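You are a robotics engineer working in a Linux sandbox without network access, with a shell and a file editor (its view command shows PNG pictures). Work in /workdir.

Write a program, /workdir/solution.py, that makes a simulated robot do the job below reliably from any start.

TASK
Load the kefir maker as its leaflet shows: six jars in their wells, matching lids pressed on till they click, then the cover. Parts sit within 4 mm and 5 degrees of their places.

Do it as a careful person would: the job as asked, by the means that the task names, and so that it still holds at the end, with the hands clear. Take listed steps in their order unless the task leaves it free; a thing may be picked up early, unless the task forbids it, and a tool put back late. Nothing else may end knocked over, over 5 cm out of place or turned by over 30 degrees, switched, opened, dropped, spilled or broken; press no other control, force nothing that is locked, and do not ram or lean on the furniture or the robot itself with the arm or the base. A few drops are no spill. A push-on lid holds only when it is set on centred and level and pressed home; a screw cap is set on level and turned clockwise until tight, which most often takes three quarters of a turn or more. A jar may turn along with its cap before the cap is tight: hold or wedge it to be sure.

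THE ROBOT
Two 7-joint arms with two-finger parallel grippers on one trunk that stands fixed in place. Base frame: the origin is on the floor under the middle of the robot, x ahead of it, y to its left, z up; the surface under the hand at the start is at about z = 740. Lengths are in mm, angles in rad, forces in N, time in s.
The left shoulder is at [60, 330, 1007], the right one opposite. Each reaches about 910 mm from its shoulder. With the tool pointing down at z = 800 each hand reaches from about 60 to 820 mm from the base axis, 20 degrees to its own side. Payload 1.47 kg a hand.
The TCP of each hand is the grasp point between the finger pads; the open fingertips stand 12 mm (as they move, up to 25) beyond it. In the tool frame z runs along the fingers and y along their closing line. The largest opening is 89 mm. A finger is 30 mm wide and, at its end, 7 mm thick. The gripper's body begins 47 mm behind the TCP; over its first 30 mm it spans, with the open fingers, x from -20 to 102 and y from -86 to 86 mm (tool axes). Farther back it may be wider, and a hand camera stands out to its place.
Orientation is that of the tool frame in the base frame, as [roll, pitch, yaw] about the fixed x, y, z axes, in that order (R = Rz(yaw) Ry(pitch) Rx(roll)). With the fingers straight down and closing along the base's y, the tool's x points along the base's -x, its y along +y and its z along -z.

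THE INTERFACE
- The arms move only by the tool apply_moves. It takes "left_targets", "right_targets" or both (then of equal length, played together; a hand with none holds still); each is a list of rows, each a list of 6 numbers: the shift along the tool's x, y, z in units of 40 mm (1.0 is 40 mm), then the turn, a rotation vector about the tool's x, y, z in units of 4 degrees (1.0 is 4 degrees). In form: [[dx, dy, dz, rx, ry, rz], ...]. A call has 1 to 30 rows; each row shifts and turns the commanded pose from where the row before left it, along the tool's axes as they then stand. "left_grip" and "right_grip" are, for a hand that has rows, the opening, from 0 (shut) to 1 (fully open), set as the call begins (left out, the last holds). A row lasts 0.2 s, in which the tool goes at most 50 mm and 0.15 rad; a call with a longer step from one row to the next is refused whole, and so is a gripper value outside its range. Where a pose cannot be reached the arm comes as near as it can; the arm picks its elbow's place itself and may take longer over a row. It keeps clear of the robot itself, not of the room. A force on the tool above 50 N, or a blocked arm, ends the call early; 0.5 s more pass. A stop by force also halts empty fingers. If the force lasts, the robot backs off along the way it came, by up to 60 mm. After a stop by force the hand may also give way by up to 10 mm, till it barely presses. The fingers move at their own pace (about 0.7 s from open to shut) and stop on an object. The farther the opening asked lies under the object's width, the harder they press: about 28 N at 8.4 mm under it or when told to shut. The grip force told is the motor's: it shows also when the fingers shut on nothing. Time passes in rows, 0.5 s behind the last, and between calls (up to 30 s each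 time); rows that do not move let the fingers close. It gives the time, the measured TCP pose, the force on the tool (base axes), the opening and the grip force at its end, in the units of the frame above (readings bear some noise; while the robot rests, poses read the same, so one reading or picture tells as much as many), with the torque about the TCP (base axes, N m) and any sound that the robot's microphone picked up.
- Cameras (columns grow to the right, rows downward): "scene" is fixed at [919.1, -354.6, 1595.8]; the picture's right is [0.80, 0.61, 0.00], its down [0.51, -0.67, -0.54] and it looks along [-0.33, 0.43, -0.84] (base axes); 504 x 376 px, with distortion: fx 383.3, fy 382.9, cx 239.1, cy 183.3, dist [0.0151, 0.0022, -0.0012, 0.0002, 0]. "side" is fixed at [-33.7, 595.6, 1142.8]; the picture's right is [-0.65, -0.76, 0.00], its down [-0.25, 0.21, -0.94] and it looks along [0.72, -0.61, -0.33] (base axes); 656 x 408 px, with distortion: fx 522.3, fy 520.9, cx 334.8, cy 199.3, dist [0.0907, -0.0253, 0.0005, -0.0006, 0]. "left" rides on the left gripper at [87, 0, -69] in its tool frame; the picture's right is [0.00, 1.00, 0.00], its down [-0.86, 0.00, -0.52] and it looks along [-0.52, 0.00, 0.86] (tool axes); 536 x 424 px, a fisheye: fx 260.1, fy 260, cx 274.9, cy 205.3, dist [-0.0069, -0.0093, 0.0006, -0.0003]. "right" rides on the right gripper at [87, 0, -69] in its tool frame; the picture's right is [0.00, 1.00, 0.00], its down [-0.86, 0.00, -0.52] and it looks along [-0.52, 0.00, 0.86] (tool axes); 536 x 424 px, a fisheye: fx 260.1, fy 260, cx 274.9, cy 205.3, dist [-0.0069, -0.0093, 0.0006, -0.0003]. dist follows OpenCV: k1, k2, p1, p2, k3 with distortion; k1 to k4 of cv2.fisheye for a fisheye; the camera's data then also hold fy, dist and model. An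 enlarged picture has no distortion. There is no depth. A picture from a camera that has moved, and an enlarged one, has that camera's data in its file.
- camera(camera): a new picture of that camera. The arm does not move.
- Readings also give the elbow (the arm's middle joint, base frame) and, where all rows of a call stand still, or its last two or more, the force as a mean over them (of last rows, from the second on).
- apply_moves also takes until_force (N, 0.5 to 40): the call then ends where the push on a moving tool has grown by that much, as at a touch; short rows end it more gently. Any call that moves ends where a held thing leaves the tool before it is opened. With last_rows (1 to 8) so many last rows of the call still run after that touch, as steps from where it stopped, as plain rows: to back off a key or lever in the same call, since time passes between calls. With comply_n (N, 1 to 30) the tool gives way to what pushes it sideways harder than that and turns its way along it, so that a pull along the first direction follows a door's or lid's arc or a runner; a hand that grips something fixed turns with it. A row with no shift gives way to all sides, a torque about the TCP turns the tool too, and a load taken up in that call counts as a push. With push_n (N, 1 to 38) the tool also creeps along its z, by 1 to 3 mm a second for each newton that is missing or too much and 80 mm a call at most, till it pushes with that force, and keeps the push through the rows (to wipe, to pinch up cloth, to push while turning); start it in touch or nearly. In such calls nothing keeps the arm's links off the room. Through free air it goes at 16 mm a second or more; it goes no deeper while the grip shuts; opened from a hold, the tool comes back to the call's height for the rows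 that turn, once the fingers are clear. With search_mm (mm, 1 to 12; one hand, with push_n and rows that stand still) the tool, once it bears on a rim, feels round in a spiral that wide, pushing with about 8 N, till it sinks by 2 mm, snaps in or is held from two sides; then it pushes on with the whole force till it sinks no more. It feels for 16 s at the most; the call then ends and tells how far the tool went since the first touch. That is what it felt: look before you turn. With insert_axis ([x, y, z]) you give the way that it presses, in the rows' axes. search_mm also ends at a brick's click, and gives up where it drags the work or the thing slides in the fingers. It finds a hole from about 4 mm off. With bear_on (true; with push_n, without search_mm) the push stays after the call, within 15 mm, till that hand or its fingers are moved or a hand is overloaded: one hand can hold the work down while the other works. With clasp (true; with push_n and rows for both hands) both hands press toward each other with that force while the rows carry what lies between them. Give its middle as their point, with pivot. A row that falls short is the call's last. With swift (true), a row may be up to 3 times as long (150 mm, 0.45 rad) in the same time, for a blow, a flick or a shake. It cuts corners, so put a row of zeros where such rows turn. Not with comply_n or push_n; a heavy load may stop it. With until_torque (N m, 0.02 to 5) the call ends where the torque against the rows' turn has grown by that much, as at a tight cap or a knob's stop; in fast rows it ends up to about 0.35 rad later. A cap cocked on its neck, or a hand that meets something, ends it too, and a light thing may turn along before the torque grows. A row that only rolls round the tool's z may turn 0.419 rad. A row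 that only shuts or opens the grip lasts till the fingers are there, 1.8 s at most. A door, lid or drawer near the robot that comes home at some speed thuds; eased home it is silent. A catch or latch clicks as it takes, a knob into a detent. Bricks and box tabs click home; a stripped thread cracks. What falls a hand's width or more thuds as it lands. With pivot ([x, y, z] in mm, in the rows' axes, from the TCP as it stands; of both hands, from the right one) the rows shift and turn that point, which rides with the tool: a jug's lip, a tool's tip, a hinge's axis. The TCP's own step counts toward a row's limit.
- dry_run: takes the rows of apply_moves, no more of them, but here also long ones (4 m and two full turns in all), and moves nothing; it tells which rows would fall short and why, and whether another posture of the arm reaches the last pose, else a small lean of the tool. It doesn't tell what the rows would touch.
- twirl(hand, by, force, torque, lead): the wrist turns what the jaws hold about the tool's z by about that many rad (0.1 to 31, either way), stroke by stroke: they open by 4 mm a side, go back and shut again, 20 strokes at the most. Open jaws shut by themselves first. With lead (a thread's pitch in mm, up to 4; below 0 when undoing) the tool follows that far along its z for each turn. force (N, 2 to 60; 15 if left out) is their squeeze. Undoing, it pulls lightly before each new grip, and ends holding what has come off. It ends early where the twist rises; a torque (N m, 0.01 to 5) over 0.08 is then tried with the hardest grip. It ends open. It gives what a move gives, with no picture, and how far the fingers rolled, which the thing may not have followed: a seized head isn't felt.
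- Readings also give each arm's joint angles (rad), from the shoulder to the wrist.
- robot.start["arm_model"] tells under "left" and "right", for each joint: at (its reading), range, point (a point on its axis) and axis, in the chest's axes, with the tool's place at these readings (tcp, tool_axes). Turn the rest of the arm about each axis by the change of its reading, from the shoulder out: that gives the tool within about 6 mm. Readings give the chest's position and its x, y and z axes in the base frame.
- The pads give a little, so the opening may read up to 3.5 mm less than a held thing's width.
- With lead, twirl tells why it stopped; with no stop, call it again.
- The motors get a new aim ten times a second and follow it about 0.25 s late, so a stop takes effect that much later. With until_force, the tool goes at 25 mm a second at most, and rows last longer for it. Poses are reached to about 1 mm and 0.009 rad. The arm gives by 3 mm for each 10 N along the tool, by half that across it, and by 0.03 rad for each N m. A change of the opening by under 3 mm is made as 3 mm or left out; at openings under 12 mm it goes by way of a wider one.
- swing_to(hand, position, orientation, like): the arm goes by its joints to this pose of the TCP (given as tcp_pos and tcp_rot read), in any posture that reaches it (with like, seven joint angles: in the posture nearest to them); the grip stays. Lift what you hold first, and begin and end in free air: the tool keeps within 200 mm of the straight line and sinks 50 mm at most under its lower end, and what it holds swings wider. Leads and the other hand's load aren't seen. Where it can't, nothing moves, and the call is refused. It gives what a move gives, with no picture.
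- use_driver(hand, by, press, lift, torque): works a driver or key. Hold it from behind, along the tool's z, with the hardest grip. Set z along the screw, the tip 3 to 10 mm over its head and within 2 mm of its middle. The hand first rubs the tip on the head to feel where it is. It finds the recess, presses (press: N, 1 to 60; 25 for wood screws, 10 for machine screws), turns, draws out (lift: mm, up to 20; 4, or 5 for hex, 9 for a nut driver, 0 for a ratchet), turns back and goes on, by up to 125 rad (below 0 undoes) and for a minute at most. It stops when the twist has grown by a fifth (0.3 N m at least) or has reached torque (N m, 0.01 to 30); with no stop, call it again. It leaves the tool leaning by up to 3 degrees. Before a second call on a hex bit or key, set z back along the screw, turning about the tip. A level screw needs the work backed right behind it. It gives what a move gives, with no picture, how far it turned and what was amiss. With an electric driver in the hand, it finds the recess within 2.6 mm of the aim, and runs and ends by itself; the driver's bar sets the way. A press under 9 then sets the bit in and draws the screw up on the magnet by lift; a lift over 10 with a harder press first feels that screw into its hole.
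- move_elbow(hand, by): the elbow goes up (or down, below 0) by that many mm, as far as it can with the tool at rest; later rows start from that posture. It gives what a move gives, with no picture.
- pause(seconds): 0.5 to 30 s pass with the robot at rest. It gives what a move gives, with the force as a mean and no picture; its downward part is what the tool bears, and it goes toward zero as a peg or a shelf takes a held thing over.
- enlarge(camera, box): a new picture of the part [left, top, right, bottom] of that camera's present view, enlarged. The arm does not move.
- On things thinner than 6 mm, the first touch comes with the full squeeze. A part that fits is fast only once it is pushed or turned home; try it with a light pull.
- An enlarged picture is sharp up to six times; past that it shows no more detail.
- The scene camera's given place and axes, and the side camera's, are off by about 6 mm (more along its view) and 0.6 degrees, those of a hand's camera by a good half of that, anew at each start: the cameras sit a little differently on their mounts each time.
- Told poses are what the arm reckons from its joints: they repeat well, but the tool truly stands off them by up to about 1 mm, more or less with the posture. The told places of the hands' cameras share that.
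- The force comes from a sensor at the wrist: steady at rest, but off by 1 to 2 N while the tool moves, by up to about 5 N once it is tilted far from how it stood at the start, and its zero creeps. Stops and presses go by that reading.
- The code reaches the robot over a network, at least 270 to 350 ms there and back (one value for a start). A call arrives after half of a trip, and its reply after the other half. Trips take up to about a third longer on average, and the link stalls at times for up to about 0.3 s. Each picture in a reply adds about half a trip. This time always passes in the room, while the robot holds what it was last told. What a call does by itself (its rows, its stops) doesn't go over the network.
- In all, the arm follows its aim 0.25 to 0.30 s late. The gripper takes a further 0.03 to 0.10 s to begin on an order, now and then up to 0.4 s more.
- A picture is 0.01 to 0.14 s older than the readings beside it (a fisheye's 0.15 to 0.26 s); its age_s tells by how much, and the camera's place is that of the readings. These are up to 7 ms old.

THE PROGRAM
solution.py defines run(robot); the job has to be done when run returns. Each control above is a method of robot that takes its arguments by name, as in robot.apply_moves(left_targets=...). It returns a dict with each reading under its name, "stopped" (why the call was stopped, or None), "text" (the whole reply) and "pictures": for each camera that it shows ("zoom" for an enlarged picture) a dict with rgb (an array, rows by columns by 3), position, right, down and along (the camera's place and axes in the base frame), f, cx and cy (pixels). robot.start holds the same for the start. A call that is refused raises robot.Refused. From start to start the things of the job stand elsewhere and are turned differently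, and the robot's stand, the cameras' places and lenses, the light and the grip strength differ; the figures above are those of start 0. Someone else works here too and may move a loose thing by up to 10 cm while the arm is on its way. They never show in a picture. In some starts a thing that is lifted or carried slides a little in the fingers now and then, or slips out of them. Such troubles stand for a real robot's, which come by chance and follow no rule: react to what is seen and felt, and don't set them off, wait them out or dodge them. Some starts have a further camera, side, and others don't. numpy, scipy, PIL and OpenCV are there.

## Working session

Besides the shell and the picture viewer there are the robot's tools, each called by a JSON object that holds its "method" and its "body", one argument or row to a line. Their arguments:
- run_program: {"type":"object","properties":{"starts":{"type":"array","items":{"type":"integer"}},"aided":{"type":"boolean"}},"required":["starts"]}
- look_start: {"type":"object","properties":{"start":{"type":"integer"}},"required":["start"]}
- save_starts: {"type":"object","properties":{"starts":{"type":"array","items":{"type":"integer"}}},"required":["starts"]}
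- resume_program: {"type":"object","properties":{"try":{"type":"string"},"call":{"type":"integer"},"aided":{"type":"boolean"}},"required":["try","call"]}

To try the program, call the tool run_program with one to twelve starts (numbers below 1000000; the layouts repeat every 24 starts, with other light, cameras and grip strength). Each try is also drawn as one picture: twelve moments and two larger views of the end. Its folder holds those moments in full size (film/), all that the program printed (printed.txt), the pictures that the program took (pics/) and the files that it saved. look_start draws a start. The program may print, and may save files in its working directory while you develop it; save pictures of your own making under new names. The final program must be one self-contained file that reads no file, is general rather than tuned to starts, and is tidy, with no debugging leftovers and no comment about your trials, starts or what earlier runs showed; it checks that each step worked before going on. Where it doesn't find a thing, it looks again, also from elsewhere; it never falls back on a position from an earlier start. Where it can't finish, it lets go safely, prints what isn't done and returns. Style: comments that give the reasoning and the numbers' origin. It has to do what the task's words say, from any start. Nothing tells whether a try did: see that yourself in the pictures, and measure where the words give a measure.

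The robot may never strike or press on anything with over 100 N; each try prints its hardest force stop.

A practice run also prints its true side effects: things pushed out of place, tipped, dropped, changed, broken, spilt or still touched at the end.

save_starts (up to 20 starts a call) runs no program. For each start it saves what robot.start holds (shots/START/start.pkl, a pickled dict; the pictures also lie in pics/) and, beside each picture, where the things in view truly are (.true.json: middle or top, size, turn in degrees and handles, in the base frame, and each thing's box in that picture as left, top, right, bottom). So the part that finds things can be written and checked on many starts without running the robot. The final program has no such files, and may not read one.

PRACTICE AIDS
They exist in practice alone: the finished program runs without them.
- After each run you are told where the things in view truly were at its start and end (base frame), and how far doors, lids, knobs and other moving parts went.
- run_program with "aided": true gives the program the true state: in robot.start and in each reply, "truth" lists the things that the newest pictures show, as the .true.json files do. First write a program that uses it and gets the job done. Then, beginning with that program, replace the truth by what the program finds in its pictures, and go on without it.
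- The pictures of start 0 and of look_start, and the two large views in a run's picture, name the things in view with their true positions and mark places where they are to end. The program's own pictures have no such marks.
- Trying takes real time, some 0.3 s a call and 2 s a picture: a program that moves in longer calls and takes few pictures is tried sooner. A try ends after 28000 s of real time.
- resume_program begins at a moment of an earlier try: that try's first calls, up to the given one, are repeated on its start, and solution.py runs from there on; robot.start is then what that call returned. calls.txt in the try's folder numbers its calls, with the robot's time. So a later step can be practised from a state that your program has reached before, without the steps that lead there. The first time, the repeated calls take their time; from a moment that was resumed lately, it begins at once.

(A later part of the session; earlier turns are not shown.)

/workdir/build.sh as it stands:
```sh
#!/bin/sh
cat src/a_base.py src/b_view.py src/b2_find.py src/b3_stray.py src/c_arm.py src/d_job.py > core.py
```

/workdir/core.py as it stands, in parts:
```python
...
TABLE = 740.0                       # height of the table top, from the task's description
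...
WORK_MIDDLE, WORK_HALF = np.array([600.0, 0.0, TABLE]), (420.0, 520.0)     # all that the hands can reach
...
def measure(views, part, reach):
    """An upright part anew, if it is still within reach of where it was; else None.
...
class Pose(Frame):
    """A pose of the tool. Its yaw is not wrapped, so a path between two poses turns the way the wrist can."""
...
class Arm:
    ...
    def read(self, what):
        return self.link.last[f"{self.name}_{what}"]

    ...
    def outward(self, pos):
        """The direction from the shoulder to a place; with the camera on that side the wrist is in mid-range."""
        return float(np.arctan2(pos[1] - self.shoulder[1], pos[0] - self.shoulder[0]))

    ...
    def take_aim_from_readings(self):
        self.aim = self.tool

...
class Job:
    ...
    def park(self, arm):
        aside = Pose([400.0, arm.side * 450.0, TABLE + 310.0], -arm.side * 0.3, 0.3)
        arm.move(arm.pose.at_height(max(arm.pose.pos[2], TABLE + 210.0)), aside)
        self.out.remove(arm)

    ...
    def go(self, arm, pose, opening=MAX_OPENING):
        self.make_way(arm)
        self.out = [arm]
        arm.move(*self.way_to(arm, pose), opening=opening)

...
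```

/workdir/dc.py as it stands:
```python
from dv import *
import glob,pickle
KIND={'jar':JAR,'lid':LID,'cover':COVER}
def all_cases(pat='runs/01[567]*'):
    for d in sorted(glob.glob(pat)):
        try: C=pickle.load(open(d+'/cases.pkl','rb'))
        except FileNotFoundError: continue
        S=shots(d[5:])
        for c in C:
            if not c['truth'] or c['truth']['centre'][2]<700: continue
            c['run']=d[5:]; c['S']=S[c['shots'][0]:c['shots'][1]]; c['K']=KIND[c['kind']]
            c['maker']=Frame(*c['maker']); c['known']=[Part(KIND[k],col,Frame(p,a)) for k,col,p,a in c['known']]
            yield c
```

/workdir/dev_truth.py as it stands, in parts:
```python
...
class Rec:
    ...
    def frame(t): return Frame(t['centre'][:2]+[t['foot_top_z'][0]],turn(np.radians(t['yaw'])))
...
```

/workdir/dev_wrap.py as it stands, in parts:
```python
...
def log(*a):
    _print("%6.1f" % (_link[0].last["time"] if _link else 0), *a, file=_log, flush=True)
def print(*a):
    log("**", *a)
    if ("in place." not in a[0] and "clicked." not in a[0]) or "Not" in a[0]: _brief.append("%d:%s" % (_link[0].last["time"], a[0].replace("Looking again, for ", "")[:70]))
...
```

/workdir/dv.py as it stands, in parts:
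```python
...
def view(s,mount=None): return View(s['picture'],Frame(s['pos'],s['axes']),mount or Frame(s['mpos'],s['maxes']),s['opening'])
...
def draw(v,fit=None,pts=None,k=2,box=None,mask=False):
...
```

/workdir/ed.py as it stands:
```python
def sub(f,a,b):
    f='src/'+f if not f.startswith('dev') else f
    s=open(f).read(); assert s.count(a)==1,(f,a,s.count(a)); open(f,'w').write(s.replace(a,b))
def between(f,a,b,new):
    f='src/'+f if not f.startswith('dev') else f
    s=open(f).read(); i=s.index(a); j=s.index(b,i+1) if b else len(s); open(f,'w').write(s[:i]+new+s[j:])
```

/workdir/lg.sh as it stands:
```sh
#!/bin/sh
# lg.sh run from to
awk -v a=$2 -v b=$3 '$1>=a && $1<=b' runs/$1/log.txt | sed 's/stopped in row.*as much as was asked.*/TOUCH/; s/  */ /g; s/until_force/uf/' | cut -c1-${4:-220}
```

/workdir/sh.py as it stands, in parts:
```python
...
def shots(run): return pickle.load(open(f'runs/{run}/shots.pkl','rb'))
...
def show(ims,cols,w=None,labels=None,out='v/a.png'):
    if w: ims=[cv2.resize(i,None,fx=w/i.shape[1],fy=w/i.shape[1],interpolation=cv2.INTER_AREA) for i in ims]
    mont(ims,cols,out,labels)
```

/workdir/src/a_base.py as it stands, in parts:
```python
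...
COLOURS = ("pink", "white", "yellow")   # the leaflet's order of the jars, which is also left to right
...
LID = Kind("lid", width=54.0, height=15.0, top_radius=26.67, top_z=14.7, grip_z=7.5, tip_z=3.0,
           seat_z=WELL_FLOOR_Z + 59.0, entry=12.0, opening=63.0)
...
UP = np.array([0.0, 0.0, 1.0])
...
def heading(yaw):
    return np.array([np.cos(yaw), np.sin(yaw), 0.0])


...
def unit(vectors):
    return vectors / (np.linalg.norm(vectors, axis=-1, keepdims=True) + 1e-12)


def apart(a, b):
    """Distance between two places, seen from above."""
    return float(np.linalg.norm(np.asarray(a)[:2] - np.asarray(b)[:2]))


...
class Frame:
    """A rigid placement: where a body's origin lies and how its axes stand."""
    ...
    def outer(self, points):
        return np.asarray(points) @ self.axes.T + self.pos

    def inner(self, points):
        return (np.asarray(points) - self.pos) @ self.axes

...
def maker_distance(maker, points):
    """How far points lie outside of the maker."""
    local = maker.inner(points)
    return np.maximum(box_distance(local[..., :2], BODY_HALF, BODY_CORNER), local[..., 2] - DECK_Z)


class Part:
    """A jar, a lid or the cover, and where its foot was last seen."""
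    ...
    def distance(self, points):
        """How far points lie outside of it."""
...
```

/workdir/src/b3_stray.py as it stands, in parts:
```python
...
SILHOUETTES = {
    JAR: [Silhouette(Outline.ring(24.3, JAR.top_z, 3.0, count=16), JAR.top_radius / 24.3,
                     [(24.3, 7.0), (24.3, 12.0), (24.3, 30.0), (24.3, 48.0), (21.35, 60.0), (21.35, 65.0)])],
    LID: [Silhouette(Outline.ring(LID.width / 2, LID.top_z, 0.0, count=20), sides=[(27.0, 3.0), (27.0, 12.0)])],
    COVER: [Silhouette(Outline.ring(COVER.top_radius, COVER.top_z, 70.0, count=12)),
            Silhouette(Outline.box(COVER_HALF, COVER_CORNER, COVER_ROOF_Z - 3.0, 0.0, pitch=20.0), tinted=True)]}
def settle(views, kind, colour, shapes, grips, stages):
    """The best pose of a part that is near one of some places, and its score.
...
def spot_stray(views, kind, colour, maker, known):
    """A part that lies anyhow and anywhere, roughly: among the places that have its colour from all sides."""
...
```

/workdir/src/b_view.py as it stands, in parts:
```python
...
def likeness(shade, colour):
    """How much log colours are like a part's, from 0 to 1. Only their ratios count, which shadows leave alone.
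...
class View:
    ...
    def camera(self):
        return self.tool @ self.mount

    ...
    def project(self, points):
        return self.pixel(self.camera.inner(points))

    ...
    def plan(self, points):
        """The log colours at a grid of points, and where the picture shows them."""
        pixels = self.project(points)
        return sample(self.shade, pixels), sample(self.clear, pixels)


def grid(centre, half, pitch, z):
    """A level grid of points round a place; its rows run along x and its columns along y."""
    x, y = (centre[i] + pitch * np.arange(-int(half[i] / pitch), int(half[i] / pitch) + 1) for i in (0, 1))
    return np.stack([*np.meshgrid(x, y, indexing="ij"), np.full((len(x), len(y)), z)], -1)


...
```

View /workdir/v/a.png

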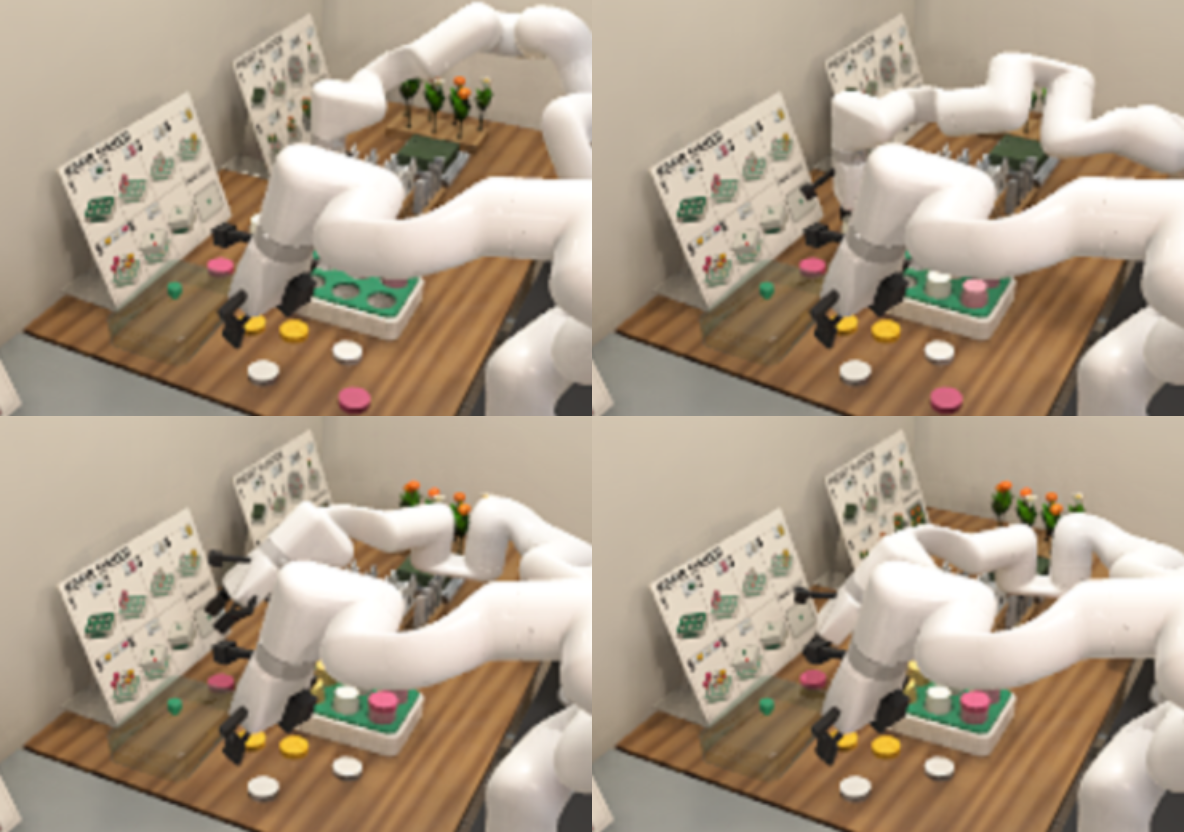

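```bash
cd /workdir; cat > dev_x.py <<'EOF'

def _el(arm, tag):
    log(tag, arm.name, "tcp", np.array(arm.read("tcp_pos")), "elbow", np.array(arm.read("elbow")), "q", np.degrees(arm.read("joint angles")).round())
def _work(self):
    arm = self.arms[1]; self.park(self.arms[0])
    _el(arm, "start")
    poses = [Pose([750, -30, 870], np.radians(45), np.radians(38)), Pose([346, 218, 870], np.radians(53), 0), Pose([750, -30, 870], np.radians(45), np.radians(38)),
             Pose([400, -100, 870], np.radians(45), np.radians(38)), Pose([700, -280, 870], np.radians(-60), 0), Pose([850, -200, 880], np.radians(10), np.radians(46)),
             Pose([400, -250, 1040], 0, np.radians(30))]
    for lift in (False, True):
        for p in poses:
            self.go(arm, p); _el(arm, "at  ")
            if lift:
                r = self.link.robot.move_elbow(hand=arm.name, by=400.0); self.link.last = r; _el(arm, "  up"); log(r["stopped"], r["text"][:300].replace("\n", " | "))
Job.work = _work
EOF
cat core.py dev_wrap.py dev_x.py > solution.py
```

```text
(no output)
```

{"method": "run_program", "body": {
  "starts": [51]
}}

```text
start 51: the program ran to its end; ended at 83 s after 24 calls; force stops 0; side effects: none; picture: runs/020_start51/film.png
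truly, at the start (base frame, mm): kefir maker middle [464.0, -48.0, 767.0], turned 1.0 degrees; kefir maker cover middle [738.0, 161.0, 782.0], turned -88.0 degrees; cherry kefir jar middle [624.0, -270.0, 775.0], turned -117.0 degrees; cherry kefir jar middle [641.0, -180.0, 775.0], turned 177.0 degrees; plain kefir jar middle [722.0, -152.0, 775.0], turned 57.0 degrees; plain kefir jar middle [644.0, -51.0, 775.0], turned 47.0 degrees; apricot kefir jar middle [741.0, -281.0, 775.0], turned -170.0 degrees; apricot kefir jar middle [419.0, -300.0, 775.0], turned -164.0 degrees; kefir jar lid middle [753.0, -28.0, 747.0], turned 143.0 degrees; kefir jar lid middle [346.0, 219.0, 747.0], turned 51.0 degrees; kefir jar lid middle [407.0, 108.0, 747.0], turned 105.0 degrees; kefir jar lid middle [515.0, 228.0, 747.0], turned -135.0 degrees; kefir jar lid middle [520.0, 96.0, 747.0], turned -119.0 degrees; kefir jar lid middle [602.0, 112.0, 747.0], turned 90.0 degrees; corner post middle [460.0, -412.0, 797.0], turned -90.0 degrees; corner post middle [460.0, -454.0, 797.0], turned -90.0 degrees
truly, at the end (base frame, mm): kefir maker middle [464.0, -48.0, 767.0], turned 1.0 degrees; kefir maker cover middle [738.0, 161.0, 782.0], turned -88.0 degrees; cherry kefir jar middle [624.0, -270.0, 775.0], turned -117.0 degrees; cherry kefir jar middle [641.0, -180.0, 775.0], turned 177.0 degrees; plain kefir jar middle [722.0, -152.0, 775.0], turned 57.0 degrees; plain kefir jar middle [644.0, -51.0, 775.0], turned 47.0 degrees; apricot kefir jar middle [741.0, -281.0, 775.0], turned -170.0 degrees; apricot kefir jar middle [419.0, -300.0, 775.0], turned -164.0 degrees; kefir jar lid middle [753.0, -28.0, 747.0], turned 143.0 degrees; kefir jar lid middle [346.0, 219.0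, 747.0], turned 51.0 degrees; kefir jar lid middle [407.0, 108.0, 747.0], turned 105.0 degrees; kefir jar lid middle [515.0, 228.0, 747.0], turned -135.0 degrees; kefir jar lid middle [520.0, 96.0, 747.0], turned -119.0 degrees; kefir jar lid middle [602.0, 112.0, 747.0], turned 90.0 degrees; corner post middle [460.0, -454.0, 797.0], turned -90.0 degrees; corner post middle [460.0, -412.0, 797.0], turned -90.0 degrees
83:Not in place: pink jar, pink jar, white jar, white jar, yellow jar, ye
```

```bash
cd /workdir; cut -c1-250 runs/020_start51/log.txt | sed 's/  */ /g'
```

```text
 5.8 start right tcp [ 408.5 -217.9 1053.3] elbow [ 69.1 -473.9 1267. ] q [ 78. -35. -46. 123. -25. 84. -139.]
 11.9 at right tcp [750.1 -30.8 869.4] elbow [ 240.9 -136. 1140.9] q [ 56. 57. -53. 81. 87. 46. -72.]
 16.3 at right tcp [346.2 218.1 870.3] elbow [ 41.8 -75.9 1161.9] q [105. 54. -65. 83. 49. 74. -17.]
 20.6 at right tcp [749.8 -30.7 869.7] elbow [ 241.1 -136. 1142. ] q [ 56. 57. -53. 81. 87. 46. -72.]
 24.4 at right tcp [ 399.7 -100.1 869.6] elbow [ 110.9 -397.9 1292. ] q [ 97. -21. -54. 163. 55. -16. -64.]
 29.2 at right tcp [ 699.6 -279.8 870.3] elbow [ 291.8 -378. 1187.9] q [-19. 44. 35. 77. -25. 67. 78.]
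 33.4 at right tcp [ 849.8 -200. 881. ] elbow [ 327. -375.2 1131.2] q [-16. 57. 34. 74. -66. 16. 41.]
 38.0 at right tcp [ 399.6 -250. 1040.1] elbow [-141.1 -241. 1208. ] q [-17. -56. 29. 154. 27. 49. -7.]
 42.7 at right tcp [749.9 -30.6 870.3] elbow [ 314.1 -332.9 1161.8] q [ -8. 50. 37. 86. -23. 18. -16.]
 44.4 up right tcp [750.7 -30.1 870.4] elbow [ 302.1 -296.9 1178.1] q [ 3. 46. 25. 87. 3. 16. -33.]
 44.4 None time: 44.4 | left_tcp_pos: [400.2, 449.6, 1050.1] | left_tcp_rot: [-3.138, -0.297, -0.3] | left_contact_force: [-0.1, 0.4, -0.2] | left_moment: [-0.04, -0.02, -0.03] | left_opening: 88.7 | left_grasp_force: 0.1 | left_joint angles: [-0.11
 48.7 at right tcp [346.3 217.9 870. ] elbow [ 186.1 -161. 1217.1] q [ 49. 35. 18. 86. -12. 61. 16.]
 50.1 up right tcp [346.5 217.9 870.2] elbow [ 186.1 -161. 1217.1] q [ 49. 35. 18. 86. -12. 61. 16.]
 50.1 None time: 50.1 | left_tcp_pos: [400.3, 449.6, 1050.1] | left_tcp_rot: [-3.138, -0.297, -0.3] | left_contact_force: [0.0, 0.4, -0.2] | left_moment: [-0.03, -0.01, -0.03] | left_opening: 88.7 | left_grasp_force: 0.1 | left_joint angles: [-0.112
 54.4 at right tcp [750. -30.8 870.7] elbow [ 301. -296.9 1178.9] q [ 3. 45. 24. 87. 3. 16. -33.]
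 55.9 up right tcp [750.2 -30.7 870.8] elbow [ 294.1 -277. 1184.1] q [ 9. 44. 17. 87. 17. 17. -42.]
 55.9 None time: 55.9 | left_tcp_pos: [400.2, 449.6, 1050.1] | left_tcp_rot: [-3.138, -0.297, -0.3] | left_contact_force: [0.0, 0.1, -0.3] | left_moment: [0.0, -0.02, -0.02] | left_opening: 88.7 | left_grasp_force: 0.0 | left_joint angles: [-0.112, 
 59.6 at right tcp [399.8 -99.7 870.6] elbow [ -25.1 -241.9 1278.1] q [-23. -27. 65. 156. 103. 23. -93.]
 61.4 up right tcp [399.8 -99.9 870.6] elbow [ 33.9 -305.8 1303. ] q [ 10. -13. 33. 154. 105. 7. -103.]
 61.4 None time: 61.4 | left_tcp_pos: [400.3, 449.6, 1050.1] | left_tcp_rot: [-3.14, -0.297, -0.3] | left_contact_force: [0.0, 0.4, -0.1] | left_moment: [-0.04, 0.0, -0.02] | left_opening: 88.7 | left_grasp_force: 0.1 | left_joint angles: [-0.112, -
 66.1 at right tcp [ 699.7 -280.4 870.8] elbow [ 283. -213. 1165.9] q [-143. -51. 128. 75. 40. 72. 44.]
 67.7 up right tcp [ 699.5 -280.4 870.4] elbow [ 282.1 -259.9 1191.9] q [-156. -42. 152. 77. 20. 66. 54.]
 67.7 None time: 67.7 | left_tcp_pos: [400.3, 449.5, 1050.1] | left_tcp_rot: [-3.14, -0.297, -0.3] | left_contact_force: [0.1, 0.0, 0.3] | left_moment: [0.02, 0.03, -0.01] | left_opening: 88.7 | left_grasp_force: 0.0 | left_joint angles: [-0.112, -0
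 71.9 at right tcp [ 850. -200.5 880.9] elbow [ 306.9 -248.9 1151. ] q [-159. -51. 168. 78. 37. 8. -28.]
 73.2 up right tcp [ 849.9 -200.3 880.8] elbow [ 306.9 -248.9 1151. ] q [-159. -51. 168. 78. 37. 8. -28.]
 73.2 None time: 73.2 | left_tcp_pos: [400.2, 449.6, 1050.1] | left_tcp_rot: [-3.138, -0.297, -0.3] | left_contact_force: [-0.1, 0.1, 0.1] | left_moment: [0.0, -0.01, -0.01] | left_opening: 88.7 | left_grasp_force: 0.1 | left_joint angles: [-0.112, 
 77.4 at right tcp [ 400.1 -249.5 1040.6] elbow [-134. -193. 1186.1] q [-28. -61. 35. 153. 38. 55. -15.]
 79.1 up right tcp [ 400. -249.6 1040.7] elbow [-135.9 -308. 1229.9] q [ -2. -51. 17. 155. 10. 45. 7.]
 79.1 None time: 79.1 | left_tcp_pos: [400.3, 449.6, 1050.1] | left_tcp_rot: [-3.14, -0.297, -0.3] | left_contact_force: [-0.1, 0.4, 0.3] | left_moment: [-0.05, -0.01, -0.03] | left_opening: 88.7 | left_grasp_force: 0.0 | left_joint angles: [-0.112,
 83.0 ** Not in place: pink jar, pink jar, white jar, white jar, yellow jar, yellow jar, pink lid, pink lid, white lid, white lid, yellow lid, yellow lid, green cover
```

```bash
cd /workdir; cat > dev_x.py <<'EOF'

def _el(arm, tag):
    log(tag, arm.name[0], np.array(arm.read("tcp_pos")).round(), "el", np.array(arm.read("elbow")).round(), "q", np.degrees(arm.read("joint angles")).round())
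def _reset(self, arm, x):
    pos = [x, arm.side * 280.0, TABLE + 300]
    rest = Pose(pos, arm.outward(pos), 0.0)
    self.go(arm, rest); _el(arm, " rest")
    try:
        r = self.link.robot.swing_to(hand=arm.name, position=[float(v) for v in rest.pos], orientation=[float(v) for v in Rotation.from_matrix(rest.axes).as_euler("xyz")],
                                     like=[-arm.side * rest.spin, 0.2, 0.0, 1.8, 0.0, 1.5, 0.0])
        self.link.last = r; arm.take_aim_from_readings(); _el(arm, " swung"); log(r["stopped"], r["text"].split("\n")[-1][:200])
    except self.link.robot.Refused as e: log("REFUSED", str(e)[:200])
def _work(self):
  for arm in self.arms[::-1]:
    s = -arm.side
    poses = [Pose([750, -30*s, 870], np.radians(45*s), np.radians(38)), Pose([346, 218*s, 870], np.radians(53*s), 0),
             Pose([400, -100*s, 870], np.radians(45*s), np.radians(38)), Pose([700, -280*s, 870], np.radians(-60*s), 0), Pose([850, -200*s, 880], np.radians(10*s), np.radians(46)),
             Pose([400, -250*s, 1040], 0, np.radians(30))]
    for x in (520, 580):
        for k in range(3):
            for p in poses:
                try: self.go(arm, p)
                except Trouble as e: log(e)
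            _el(arm, "loop")
        _reset(self, arm, x)
        for p in poses[:1 if x == 520 else 4]:
            self.go(arm, p); _el(arm, "at  ")
Job.work = _work
EOF
cat core.py dev_wrap.py dev_x.py > solution.py
```

```text
(no output)
```

{"method": "run_program", "body": {
  "starts": [51]
}}

```text
start 51: the program ran to its end; ended at 390 s after 97 calls; force stops 0; side effects: none; picture: runs/021_start51/film.png
truly, at the start (base frame, mm): kefir maker middle [464.0, -48.0, 767.0], turned 1.0 degrees; kefir maker cover middle [738.0, 161.0, 782.0], turned -88.0 degrees; cherry kefir jar middle [624.0, -270.0, 775.0], turned -117.0 degrees; cherry kefir jar middle [641.0, -180.0, 775.0], turned 177.0 degrees; plain kefir jar middle [722.0, -152.0, 775.0], turned 57.0 degrees; plain kefir jar middle [644.0, -51.0, 775.0], turned 47.0 degrees; apricot kefir jar middle [741.0, -281.0, 775.0], turned -170.0 degrees; apricot kefir jar middle [419.0, -300.0, 775.0], turned -164.0 degrees; kefir jar lid middle [753.0, -28.0, 747.0], turned 143.0 degrees; kefir jar lid middle [346.0, 219.0, 747.0], turned 51.0 degrees; kefir jar lid middle [407.0, 108.0, 747.0], turned 105.0 degrees; kefir jar lid middle [515.0, 228.0, 747.0], turned -135.0 degrees; kefir jar lid middle [520.0, 96.0, 747.0], turned -119.0 degrees; kefir jar lid middle [602.0, 112.0, 747.0], turned 90.0 degrees; corner post middle [460.0, -412.0, 797.0], turned -90.0 degrees; corner post middle [460.0, -454.0, 797.0], turned -90.0 degrees
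truly, at the end (base frame, mm): kefir maker middle [464.0, -48.0, 767.0], turned 1.0 degrees; kefir maker cover middle [738.0, 161.0, 782.0], turned -88.0 degrees; cherry kefir jar middle [624.0, -270.0, 775.0], turned -117.0 degrees; cherry kefir jar middle [641.0, -180.0, 775.0], turned 177.0 degrees; plain kefir jar middle [722.0, -152.0, 775.0], turned 57.0 degrees; plain kefir jar middle [644.0, -51.0, 775.0], turned 47.0 degrees; apricot kefir jar middle [741.0, -281.0, 775.0], turned -170.0 degrees; apricot kefir jar middle [419.0, -300.0, 775.0], turned -164.0 degrees; kefir jar lid middle [753.0, -28.0, 747.0], turned 143.0 degrees; kefir jar lid middle [346.0, 219.0, 747.0], turned 51.0 degrees; kefir jar lid middle [407.0, 108.0, 747.0], turned 105.0 degrees; kefir jar lid middle [515.0, 228.0, 747.0], turned -135.0 degrees; kefir jar lid middle [520.0, 96.0, 747.0], turned -119.0 degrees; kefir jar lid middle [602.0, 112.0, 747.0], turned 90.0 degrees; corner post middle [460.0, -454.0, 797.0], turned -90.0 degrees; corner post middle [460.0, -412.0, 797.0], turned -90.0 degrees
389:Not in place: pink jar, pink jar, white jar, white jar, yellow jar, ye
```

```bash
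cd /workdir; cut -c1-200 runs/021_start51/log.txt | sed 's/  */ /g; s/\.\([] ]\)/\1/g'
```

```text
 32.8 loop r [ 400 -250 1040] el [-126 -157 1163] q [ 145 66 -141 152 46 60 -21]
 58.5 loop r [ 400 -250 1039] el [-126 -160 1165] q [ 145 66 -141 152 45 60 -21]
 84.2 loop r [ 400 -251 1039] el [-126 -160 1165] q [ 145 66 -141 152 45 59 -21]
 86.9 rest r [ 520 -280 1040] el [ 93 -271 1297] q [ 108 12 -108 108 12 76 -10]
 90.2 swung r [ 520 -280 1040] el [ 96 -327 1302] q [ 8 -3 -2 108 -0 75 0]
 90.2 None chest axes: [[1.0, 0.0, 0.0], [0.0, 1.0, 0.0], [0.0, 0.0, 1.0]]
 94.5 at r [751 -30 870] el [ 296 -282 1182] q [ 8 44 19 87 14 17 -40]
 117.2 loop r [ 400 -250 1039] el [-140 -273 1220] q [-10 -54 23 155 19 47 -1]
 143.5 loop r [ 400 -250 1039] el [-140 -239 1208] q [-18 -56 29 154 28 50 -7]
 169.5 loop r [ 400 -250 1038] el [-141 -241 1208] q [-17 -56 29 155 28 49 -7]
 172.5 rest r [ 580 -281 1039] el [ 157 -349 1288] q [-31 11 40 95 -7 77 5]
 174.5 swung r [ 580 -280 1040] el [ 155 -321 1289] q [ 6 9 -0 94 0 77 0]
 174.5 None chest axes: [[1.0, 0.0, 0.0], [0.0, 1.0, 0.0], [0.0, 0.0, 1.0]]
 178.7 at r [749 -30 869] el [ 298 -287 1181] q [ 6 45 21 87 10 16 -38]
 184.4 at r [346 218 870] el [ 177 -158 1220] q [53 34 13 86 -8 60 15]
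 188.0 at r [ 399 -101 870] el [ 92 -389 1297] q [ 83 -18 -47 167 27 -14 -39]
 192.8 at r [ 699 -280 870] el [ 288 -357 1196] q [-12 41 24 78 -17 65 74]
 223.8 loop l [ 400 250 1040] el [-132 334 1234] q [ 4 -50 11 155 3 45 12]
 249.5 loop l [ 400 250 1040] el [-139 274 1221] q [-10 -53 23 155 18 47 0]
 275.6 loop l [ 400 250 1040] el [-140 242 1209] q [-17 -56 28 154 27 49 -7]
 278.3 rest l [ 521 280 1040] el [ 95 315 1302] q [-32 -4 37 109 3 75 -2]
 280.2 swung l [ 520 280 1040] el [ 95 326 1303] q [ 5 -3 1 109 0 75 0]
 280.2 None chest axes: [[1.0, 0.0, 0.0], [0.0, 1.0, 0.0], [0.0, 0.0, 1.0]]
 284.6 at l [749 29 869] el [ 298 287 1181] q [ 6 45 21 87 10 16 -38]
 307.4 loop l [ 400 250 1039] el [-139 274 1221] q [-10 -53 23 155 19 47 -1]
 333.7 loop l [ 401 250 1040] el [-139 238 1209] q [-18 -56 29 154 28 50 -8]
 359.6 loop l [ 400 250 1039] el [-140 245 1210] q [-16 -56 28 154 26 49 -6]
 362.6 rest l [ 581 280 1038] el [ 159 348 1287] q [-29 11 38 94 -7 77 5]
 364.5 swung l [ 580 280 1040] el [ 155 321 1289] q [ 5 9 0 94 0 77 0]
 364.5 None chest axes: [[1.0, 0.0, 0.0], [0.0, 1.0, 0.0], [0.0, 0.0, 1.0]]
 368.6 at l [749 30 868] el [ 298 287 1181] q [ 6 45 21 87 9 16 -36]
 374.4 at l [ 346 -219 870] el [ 178 157 1219] q [52 35 13 86 -9 60 14]
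 377.9 at l [400 99 871] el [ 91 388 1297] q [ 83 -17 -46 167 25 -13 -38]
 382.6 at l [700 279 872] el [ 288 356 1197] q [-12 41 23 78 -17 65 74]
 389.6 ** Not in place: pink jar, pink jar, white jar, white jar, yellow jar, yellow jar, pink lid, pink lid, white lid, white lid, yellow lid, yellow lid, green cover
```

```bash
cd /workdir; sh lg.sh 019_start49 80 135 170 | grep -v "shot\|maker"; echo; sh lg.sh 019_start54 284 345 170 | grep -v "shot\|maker"; for s in 48 51 54; do grep -B2 "held thing" runs/019_start$s/log.txt | head -3 | cut -c1-130| sed 's/  */ /g'; done
```

```text
 89.2 measure [pink jar[672. -86. 740.], 12.00] => pink jar[672.1 -86. 740. ]
 92.9 r {'uf': 6.0} [673.4 -87.4 830.9] F [-0.2, -0.6, 1.1] op 62.0 0.2 TOUCH
 92.9 ** Looking again, for the fingers met something on their way to the pink jar.
 121.8 measure [cover[784.9 202.1 740. ], 6.00] => cover[785. 202.1 740. ]
 121.8 find_parts [F[457.2 58.6 739.7]/-151.4] => [white jar[ 448. -280. 740.], white lid[742. 20. 740.], yellow jar[ 756. -178. 740.], pink jar[658. -32. 740.], pink lid
 121.8 choose => plan 6 left pink jar[658. -32. 740.] P[657.2 -31.5 808.8]/-30/10 -> pink jar[537.7 61.4 757.7] P[536.8 61.9 826.5]/-30/10
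 133.9 measure [pink jar[658. -32. 740.], 12.00] => pink jar[658.3 -32.1 740. ]

 287.8 l {'uf': 26.0} [602.9 63.6 857.4] F [0.4, 0.1, 0.6] op 16.0 0.6 snap TOUCH
 289.6 ** The pink lid clicked.
 289.6 choose => plan 37 left pink lid[624. 316. 740.] P[624. 316. 765.2]/-45/0 -> pink lid[675.1 64.9 817. ] P[675.1 64.9 842.2]/-45/0
 294.0 measure [pink lid[624. 316. 740.], 12.00] => pink lid[623.8 315.9 740. ]
 299.9 l {'uf': 6.0} [623.5 316.9 775.2] F [-0.3, 0.2, 1.1] op 63.5 0.1 TOUCH
 299.9 ** Looking again, for the fingers met something on their way to the pink lid.
 329.0 measure [cover[831.3 227.2 740. ], 6.00] => cover[831.4 227.2 740. ]
 329.0 find_parts [F[641.6 -7.9 740.1]/-88.7] => [white lid[480. 78. 740.], white lid[704. 318. 740.], pink lid[586. 274. 740.], yellow lid[428. 210. 740.], cover[831.4 2
 339.0 choose => plan 21 left pink lid[586. 274. 740.] P[586. 274. 765.2]/45/0 -> pink lid[675.9 64.9 817.1] P[675.9 64.9 842.3]/45/0
 343.8 measure [pink lid[586. 274. 740.], 12.00] => pink lid[585.2 272.9 740. ]
 229.8 measure [yellow jar[ 794.4 -196.2 740. ], 5.00] => yellow jar[ 794. -196.4 740. ]
 232.3 r {'right_grip': 0.0} [ 792.1 -197.7 811.6] F [0.7, -0.3, 1.6] op 51.9 28.2 
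 234.6 r {} [ 791.4 -198. 909.9] F [-0.3, -0.1, -0.7] op 0.0 11.7 stopped in row 6 (right hand): the held thing left the to
 324.2 measure [pink lid[345.9 219.9 740. ], 5.00] => pink lid[346.6 219.2 740. ]
 326.8 r {'right_grip': 0.0} [345.3 221.4 763.3] F [0.0, -0.4, 0.0] op 54.3 27.6 
 328.8 r {} [345.9 221.9 856.4] F [0.1, -0.4, -0.2] op 0.0 22.9 stopped in row 5 (right hand): the held thing left the tool; 
 525.4 measure [cover[830.9 227.6 740. ], 5.00] => cover[830.4 227.4 740. ]
 527.5 l {'left_grip': 0.0} [826.6 228.9 832. ] F [0.1, 0.0, -0.8] op 27.7 27.7 
 529.4 l {} [826.2 228.9 915.2] F [-0.7, -0.5, -0.8] op 0.0 21.2 stopped in row 5 (left hand): the held thing left the tool; 
```

```bash
cd /workdir; cat > e5.py <<'EOF'
from dc import *
ims=[];lab=[]
for n,c in enumerate(all_cases()):
    t=c['truth']
    if c['kind']!='lid': continue
    V=[view(s) for s in c['S']]; cen=np.array(t['centre'])
    print(n,c['colour'],t['tilt'],cen)
    if t['tilt']>170:
        for v in V[7:]+[min(V[1:7],key=lambda v:apart(v.camera.pos,cen))]:
            ims.append(cv2.resize(draw(v,k=2,box=(v.project(cen),45)),(150,150))); lab.append(str(n))
show(ims,10,labels=lab)
EOF
python3 e5.py
```

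```text
15 pink 180 [477. 203. 747.]
16 pink 135 [491.  84. 819.]
17 yellow 132 [416.  45. 820.]
18 yellow 180 [353. 214. 747.]
19 pink 51 [513.  13. 820.]
20 pink 180 [573. 141. 747.]
21 pink 180 [ 752. -201.  747.]
```

View /workdir/v/a.png

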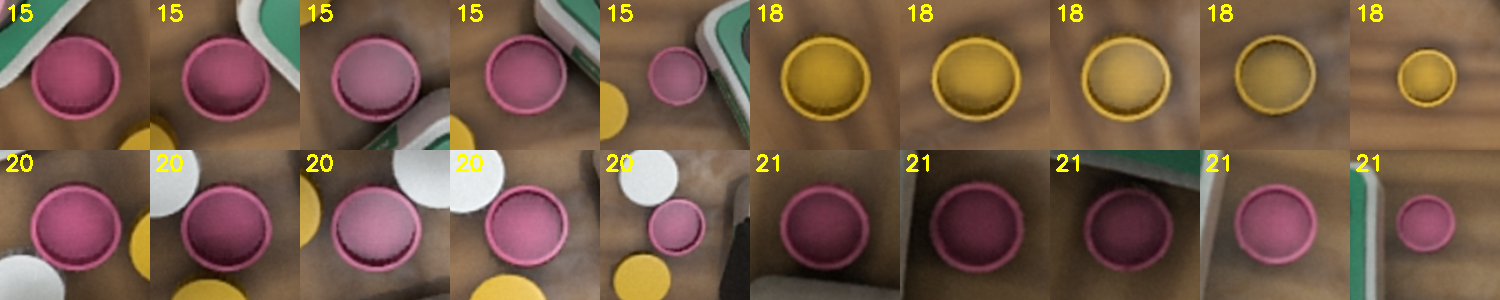

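```bash
cd /workdir; cat > e6.py <<'EOF'
from dc import *
import glob
R=np.array([18,20,21.5,23,24,25,25.5,26,27])
def prof(v,p):
    ways=np.array([heading(a) for a in np.arange(32)*np.pi/16])
    sh,cl=v.plan(p.frame.outer(ways[None]*R[:,None,None]+UP*LID.top_z))
    ok=cl.min(0)>.99; L=sh.mean(-1)[:,ok]
    return L
def feat(L): return np.median(L[5:8].max(0)-L[1:5].min(0)), np.median(L[5]-L[2])
for n,c in enumerate(all_cases()):
    t=c['truth']
    if c['kind']!='lid' or t['tilt']<170: continue
    V=[view(s) for s in c['S']]; cen=np.array(t['centre'])
    for v in V[7:]:
        p=measure([v],Part(LID,c['colour'],Frame([*cen[:2],TABLE])),8.0)
        if p is None: print(n,'none'); continue
        L=prof(v,p); print(n,np.median(L-L[0],axis=1).round(2),np.round(feat(L),2))
F=[]
for d in sorted(glob.glob('runs/019*')):
    S=shots(d[5:]); log=open(d+'/log.txt').read().split('\n')
    import re
    for i,l in enumerate(log):
        if 'pick' in l and 'shot' in l and ' lid[' in log[i+1] and 'None' not in log[i+1] and '12.00' in log[i+1]:
            v=view(S[int(l.split()[2])]); m=log[i+1].split('=> ')[1]; xy=[float(x) for x in m.split('[')[1].split(']')[0].split()]
            L=prof(v,Part(LID,'x',Frame(xy))); F.append((*feat(L),m.split()[0]))
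for col in COLOURS:
    f=np.array([x[:2] for x in F if x[2]==col]); print(col,len(f),f.min(0),f.max(0))
EOF
python3 e6.py
```

```text
15 [ 0.   -0.07 -0.17 -0.02  0.21  0.34  0.35  0.32  0.17] [0.54 0.54]
15 [ 0.   -0.06 -0.08  0.03  0.24  0.33  0.31  0.25  0.14] [0.42 0.42]
15 [ 0.   -0.03 -0.16 -0.03  0.07  0.15  0.12  0.03 -0.26] [0.35 0.29]
15 [ 0.   -0.06 -0.12 -0.05  0.15  0.23  0.22  0.15 -0.05] [0.31 0.31]
18 [ 0.   -0.07 -0.11  0.02 -0.06 -0.24 -0.19 -0.17  0.02] [ 0.43 -0.21]
18 [ 0.   -0.05 -0.16 -0.09 -0.16 -0.24 -0.18 -0.06  0.07] [ 0.48 -0.13]
18 [ 0.   -0.03 -0.1  -0.06 -0.27 -0.4  -0.38 -0.25 -0.14] [ 0.34 -0.37]
18 [ 0.   -0.04 -0.08 -0.04 -0.05 -0.1  -0.06 -0.04 -0.03] [ 0.34 -0.07]
20 [ 0.   -0.07 -0.13 -0.03  0.19  0.29  0.27  0.21 -0.03] [0.46 0.46]
20 [ 0.   -0.05 -0.14  0.07  0.26  0.37  0.35  0.28  0.06] [0.51 0.51]
20 [ 0.   -0.05 -0.19 -0.08  0.03  0.11  0.09  0.01 -0.18] [0.3  0.23]
20 [ 0.   -0.06 -0.18 -0.07  0.11  0.18  0.16  0.12 -0.07] [0.32 0.31]
21 [ 0.   -0.07 -0.06  0.18  0.41  0.51  0.5   0.46  0.25] [0.61 0.57]
21 [ 0.   -0.09 -0.12  0.14  0.41  0.52  0.5   0.45  0.26] [0.64 0.62]
21 [ 0.   -0.04 -0.03  0.12  0.07  0.03  0.1   0.11  0.11] [0.3  0.06]
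21 [ 0.   -0.03 -0.07 -0.02  0.07  0.01  0.   -0.   -0.02] [0.25 0.01]
pink 34 [-0.03 -0.05] [0.03 0.01]
white 24 [-0.02 -0.03] [0.02 0.01]
yellow 24 [-0.01 -0.04] [0.07 0.03]
```

```bash
cd /workdir; cat > /tmp/p2.py <<'EOF'
from ed import *
between('b3_stray.py','def spot_stray(',None,'''def spot_strays(views, kind, colour, maker, known):
    """Where a part that lies anyhow may be, the likelier first: among places that have its colour from all sides."""
    points = np.vstack([grid(WORK_MIDDLE, WORK_HALF, 6.0, TABLE + z) for z in np.arange(8.0, 160.0, 8.0)])
    plans = [view.plan(points) for view in views]
    seen = sum(clear for _, clear in plans)
    points = points[sum(likeness(shade, colour) * clear for shade, clear in plans) > 0.65 * np.maximum(seen, 2.0)]
    points = points[np.min([maker_distance(maker, points)] + [part.distance(points) for part in known], axis=0) > 3.0]
    found = []
    while len(points) and len(found) < 6:
        grips = np.random.default_rng(0).choice(points, 12000)
        part, score = settle(views, kind, colour, SILHOUETTES[kind][:1], grips, [(5.0, 400), (3.0, 100), (2.0, 30)])
        found.append((score, part))
        points = points[np.linalg.norm(points - part.grip, axis=1) > 40.0]
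    return [(part, score) for score, part in sorted(found, key=lambda entry: -entry[0])
            if score > 0.3 and all(np.linalg.norm(part.grip - other.grip) > 20.0 for other in known)]


def measure_stray(views, part):
    """Its pose from near views, or None if it isn't there after all."""
    grips = part.grip + 5.0 * np.random.default_rng(0).normal(size=(4000, 3))
    part, score = settle(views, part.kind, part.colour, SILHOUETTES[part.kind], grips,
                         [(4.0, 300), (2.5, 150), (1.5, 60), (1.2, 30)])
    return part, score
''')
EOF
python3 /tmp/p2.py; sh build.sh; cat > e4.py <<'EOF'
from dc import *
import sys
sel=[int(a) for a in sys.argv[1:]]
for n,c in enumerate(all_cases()):
    if sel and n not in sel: continue
    t=c['truth']; K=c['K']; V=[view(s) for s in c['S']]; cen=np.array(t['centre'])
    known=c['known']+[Part(K,'x',Frame(o-UP*K.height/2)) for o in c['others']]
    t0=time.time(); C=spot_strays(V[1:7],K,c['colour'],c['maker'],known); t1=time.time()
    mid=lambda p:p.frame.outer(UP*K.height/2)
    print(n,c['colour'],c['kind'],t['tilt'],'|',' '.join('%.2f@%d'%(s,np.linalg.norm(mid(p)-cen))+('' if np.linalg.norm(mid(p)-cen)<30 else str(mid(p).round().astype(int)).replace('  ',' ')) for p,s in C[:4]),'| %.1f s'%(t1-t0))
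EOF
python3 e4.py
```

```text
0 pink jar 90 | 0.85@1 0.57@529[527 249 759] 0.55@12 0.43@289[ 412 -170 811] | 5.0 s
1 white jar 0 | 0.72@1 0.57@321[ 538 -406 902] 0.49@344[ 579 -427 896] 0.49@243[458 130 762] | 5.3 s
2 white jar 90 | 0.57@4 0.53@441[ 550 -407 903] 0.50@410[ 578 -388 899] 0.49@478[ 486 -421 835] | 5.5 s
3 yellow jar 0 | 0.73@3 0.68@411[381 233 760] 0.60@443[374 261 738] 0.59@268[729 -10 738] | 5.3 s
4 yellow jar 90 | 0.72@4 0.67@597[387 233 761] 0.62@627[376 261 737] 0.61@314[729 -10 738] | 4.6 s
5 pink jar 0 | 0.66@4 0.56@3 0.51@10 | 5.3 s
6 white jar 90 | 0.73@3 0.50@365[ 553 -499 871] 0.49@351[ 554 -470 898] 0.49@338[ 928 -502 754] | 5.0 s
7 white jar 0 | 0.55@5 0.52@555[ 914 -516 752] 0.49@262[579 101 763] 0.47@360[ 629 -477 897] | 4.9 s
8 yellow jar 0 | 0.72@1 0.58@324[478 96 761] 0.55@17 0.53@309[649 52 763] | 4.5 s
9 yellow jar 0 | 0.80@4 0.54@191[648 59 766] 0.53@277[481 102 775] 0.50@23 | 4.8 s
10 pink jar 90 | 0.67@2 0.59@469[434 279 757] | 4.5 s
11 pink jar 90 | 0.76@3 0.60@516[435 278 759] 0.57@443[429 179 759] 0.41@17 | 4.4 s
12 white jar 0 | 0.71@3 0.47@357[ 487 -400 827] 0.45@394[ 485 -437 853] 0.43@383[ 554 -421 870] | 4.8 s
13 yellow jar 0 | 0.61@5 0.56@273[591 166 760] 0.55@35[505 -89 828] | 4.2 s
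14 yellow jar 90 | 0.76@2 0.65@3 0.57@238[506 -87 830] | 4.2 s
15 pink lid 180 | 0.63@13 | 4.0 s
16 pink lid 135 | 0.80@1 0.51@6 | 4.2 s
17 yellow lid 132 | 0.77@2 0.64@15 0.58@39[380 60 821] | 4.3 s
18 yellow lid 180 | 0.88@6 0.58@172[379 61 820] 0.52@240[414 -1 835] | 4.3 s
19 pink lid 51 | 0.96@1 | 4.2 s
20 pink lid 180 | 0.79@6 0.58@14 0.55@16 | 4.3 s
21 pink lid 180 | 0.70@7 | 4.3 s
22 green cover 3 | 0.90@1 0.55@30[464 -11 822] 0.50@109[424 31 762] 0.47@24 | 2.6 s
23 green cover 17 | 0.95@15 0.70@307[537 57 791] 0.68@23 0.56@344[611 -86 800] | 2.6 s
24 green cover 35 | 0.92@16 0.63@141[501 12 788] 0.45@163[499 -64 793] 0.44@171[501 -85 801] | 2.7 s
25 green cover 21 | 0.93@6 0.67@219[ 451 -136 765] 0.57@136[471 -39 806] 0.50@197[ 466 -125 783] | 2.6 s
```

```bash
cd /workdir; cat > e6.py <<'EOF'
from dc import *
import glob
def rim(view, end, colour):
    ring = np.array([heading(a) for a in np.arange(32) * np.pi / 16])
    shade, clear = view.plan(end.outer(np.multiply.outer(np.arange(19.0, 28.1, 0.75), ring)))
    light = shade.mean(axis=-1)
    rise = ((light - np.minimum.accumulate(light)) * likeness(shade, colour)).max(axis=0)[clear.min(axis=0) > 0.99]
    return np.median(rise) if len(rise)>8 else np.nan
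for n,c in enumerate(all_cases()):
    t=c['truth']
    if c['kind']!='lid': continue
    V=[view(s) for s in c['S']]; cen=np.array(t['centre'])
    q,s=measure_stray(V[7:],Part(LID,c['colour'],Frame(cen-UP*7.5)))
    out=[]
    for v in V[7:]:
        f=unit(q.frame.inner(v.camera.pos)-UP*7.5)[2]
        out.append('%+.2f:%.2f'%(f*np.sign(q.frame.axes[2,2]),rim(v,q.frame@Frame(UP*(14.7 if f>0 else 0)),c['colour'])))
    if t['tilt']>170:
        out+=['| survey']+['%.2f'%rim(v,Frame([*(cen[:2]+1),TABLE+14.7]),c['colour']) for v in sorted(V[1:7],key=lambda v:apart(v.camera.pos,cen))[:3]]
    print(n,t['tilt'],'%.2f'%s,'lean %.0f'%np.degrees(q.frame.lean),(q.grip-cen).round(1),*out)
F=[];G=[]
for d in sorted(glob.glob('runs/019*')):
    S=shots(d[5:]); log=open(d+'/log.txt').read().split('\n'); SV=[view(s) for s in S[:6]]
    for i,l in enumerate(log):
        if 'pick' in l and 'shot' in l and ' lid[' in log[i+1] and 'None' not in log[i+1] and '12.00' in log[i+1]:
            v=view(S[int(l.split()[2])]); m=log[i+1].split('=> ')[1]; xy=[float(x) for x in m.split('[')[1].split(']')[0].split()]
            F.append((rim(v,Frame(np.array(xy)+UP*14.7),m.split()[0]),rim(v,Frame(np.array(xy)+UP*14.7+[2.5,0,0]),m.split()[0]),rim(min(SV,key=lambda v:apart(v.camera.pos,xy)),Frame(np.array(xy)+UP*14.7),m.split()[0]),m.split()[0]))
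for col in COLOURS:
    f=np.array([x[:3] for x in F if x[3]==col]); print(col,len(f),np.nanmax(f,0),np.isnan(f).sum(0))
EOF
python3 e6.py
```

```text
15 180 0.79 lean 13 [-0.4  0.6  5.1] +0.88:0.65 +0.85:0.50 +0.96:0.35 +0.99:0.31 | survey 0.11 0.19 0.32
16 135 0.86 lean 137 [-0.7 -0.1 -0.1] +0.94:0.51 +0.74:0.52 +0.37:0.39 +0.67:0.50
17 132 0.84 lean 46 [0.4 0.2 2.1] +0.48:0.80 +0.91:0.83 +0.74:0.64 +0.49:0.66
18 180 0.93 lean 6 [0.1 0.4 3.1] +0.91:0.77 +0.92:0.68 +0.97:0.44 +0.99:0.39 | survey 0.28 nan nan
19 51 0.97 lean 131 [-0.1  0.2 -0.3] +0.68:0.01 +0.91:0.00 +0.51:0.01 +0.45:0.02
20 180 0.80 lean 169 [0.5 0.3 5.2] +0.87:0.51 +0.90:0.54 +0.99:0.31 +0.97:0.38 | survey 0.15 0.25 0.20
21 180 0.81 lean 16 [-0.2  0.6  7.5] +0.80:0.57 +0.95:0.62 +0.98:0.60 +0.92:0.31 | survey 0.13 0.21 0.46
pink 34 [0.05 0.08 0.01] [0 0 0]
white 24 [0.05 0.04 0.01] [0 0 0]
yellow 24 [0.11 0.13 0.04] [0 0 0]
```

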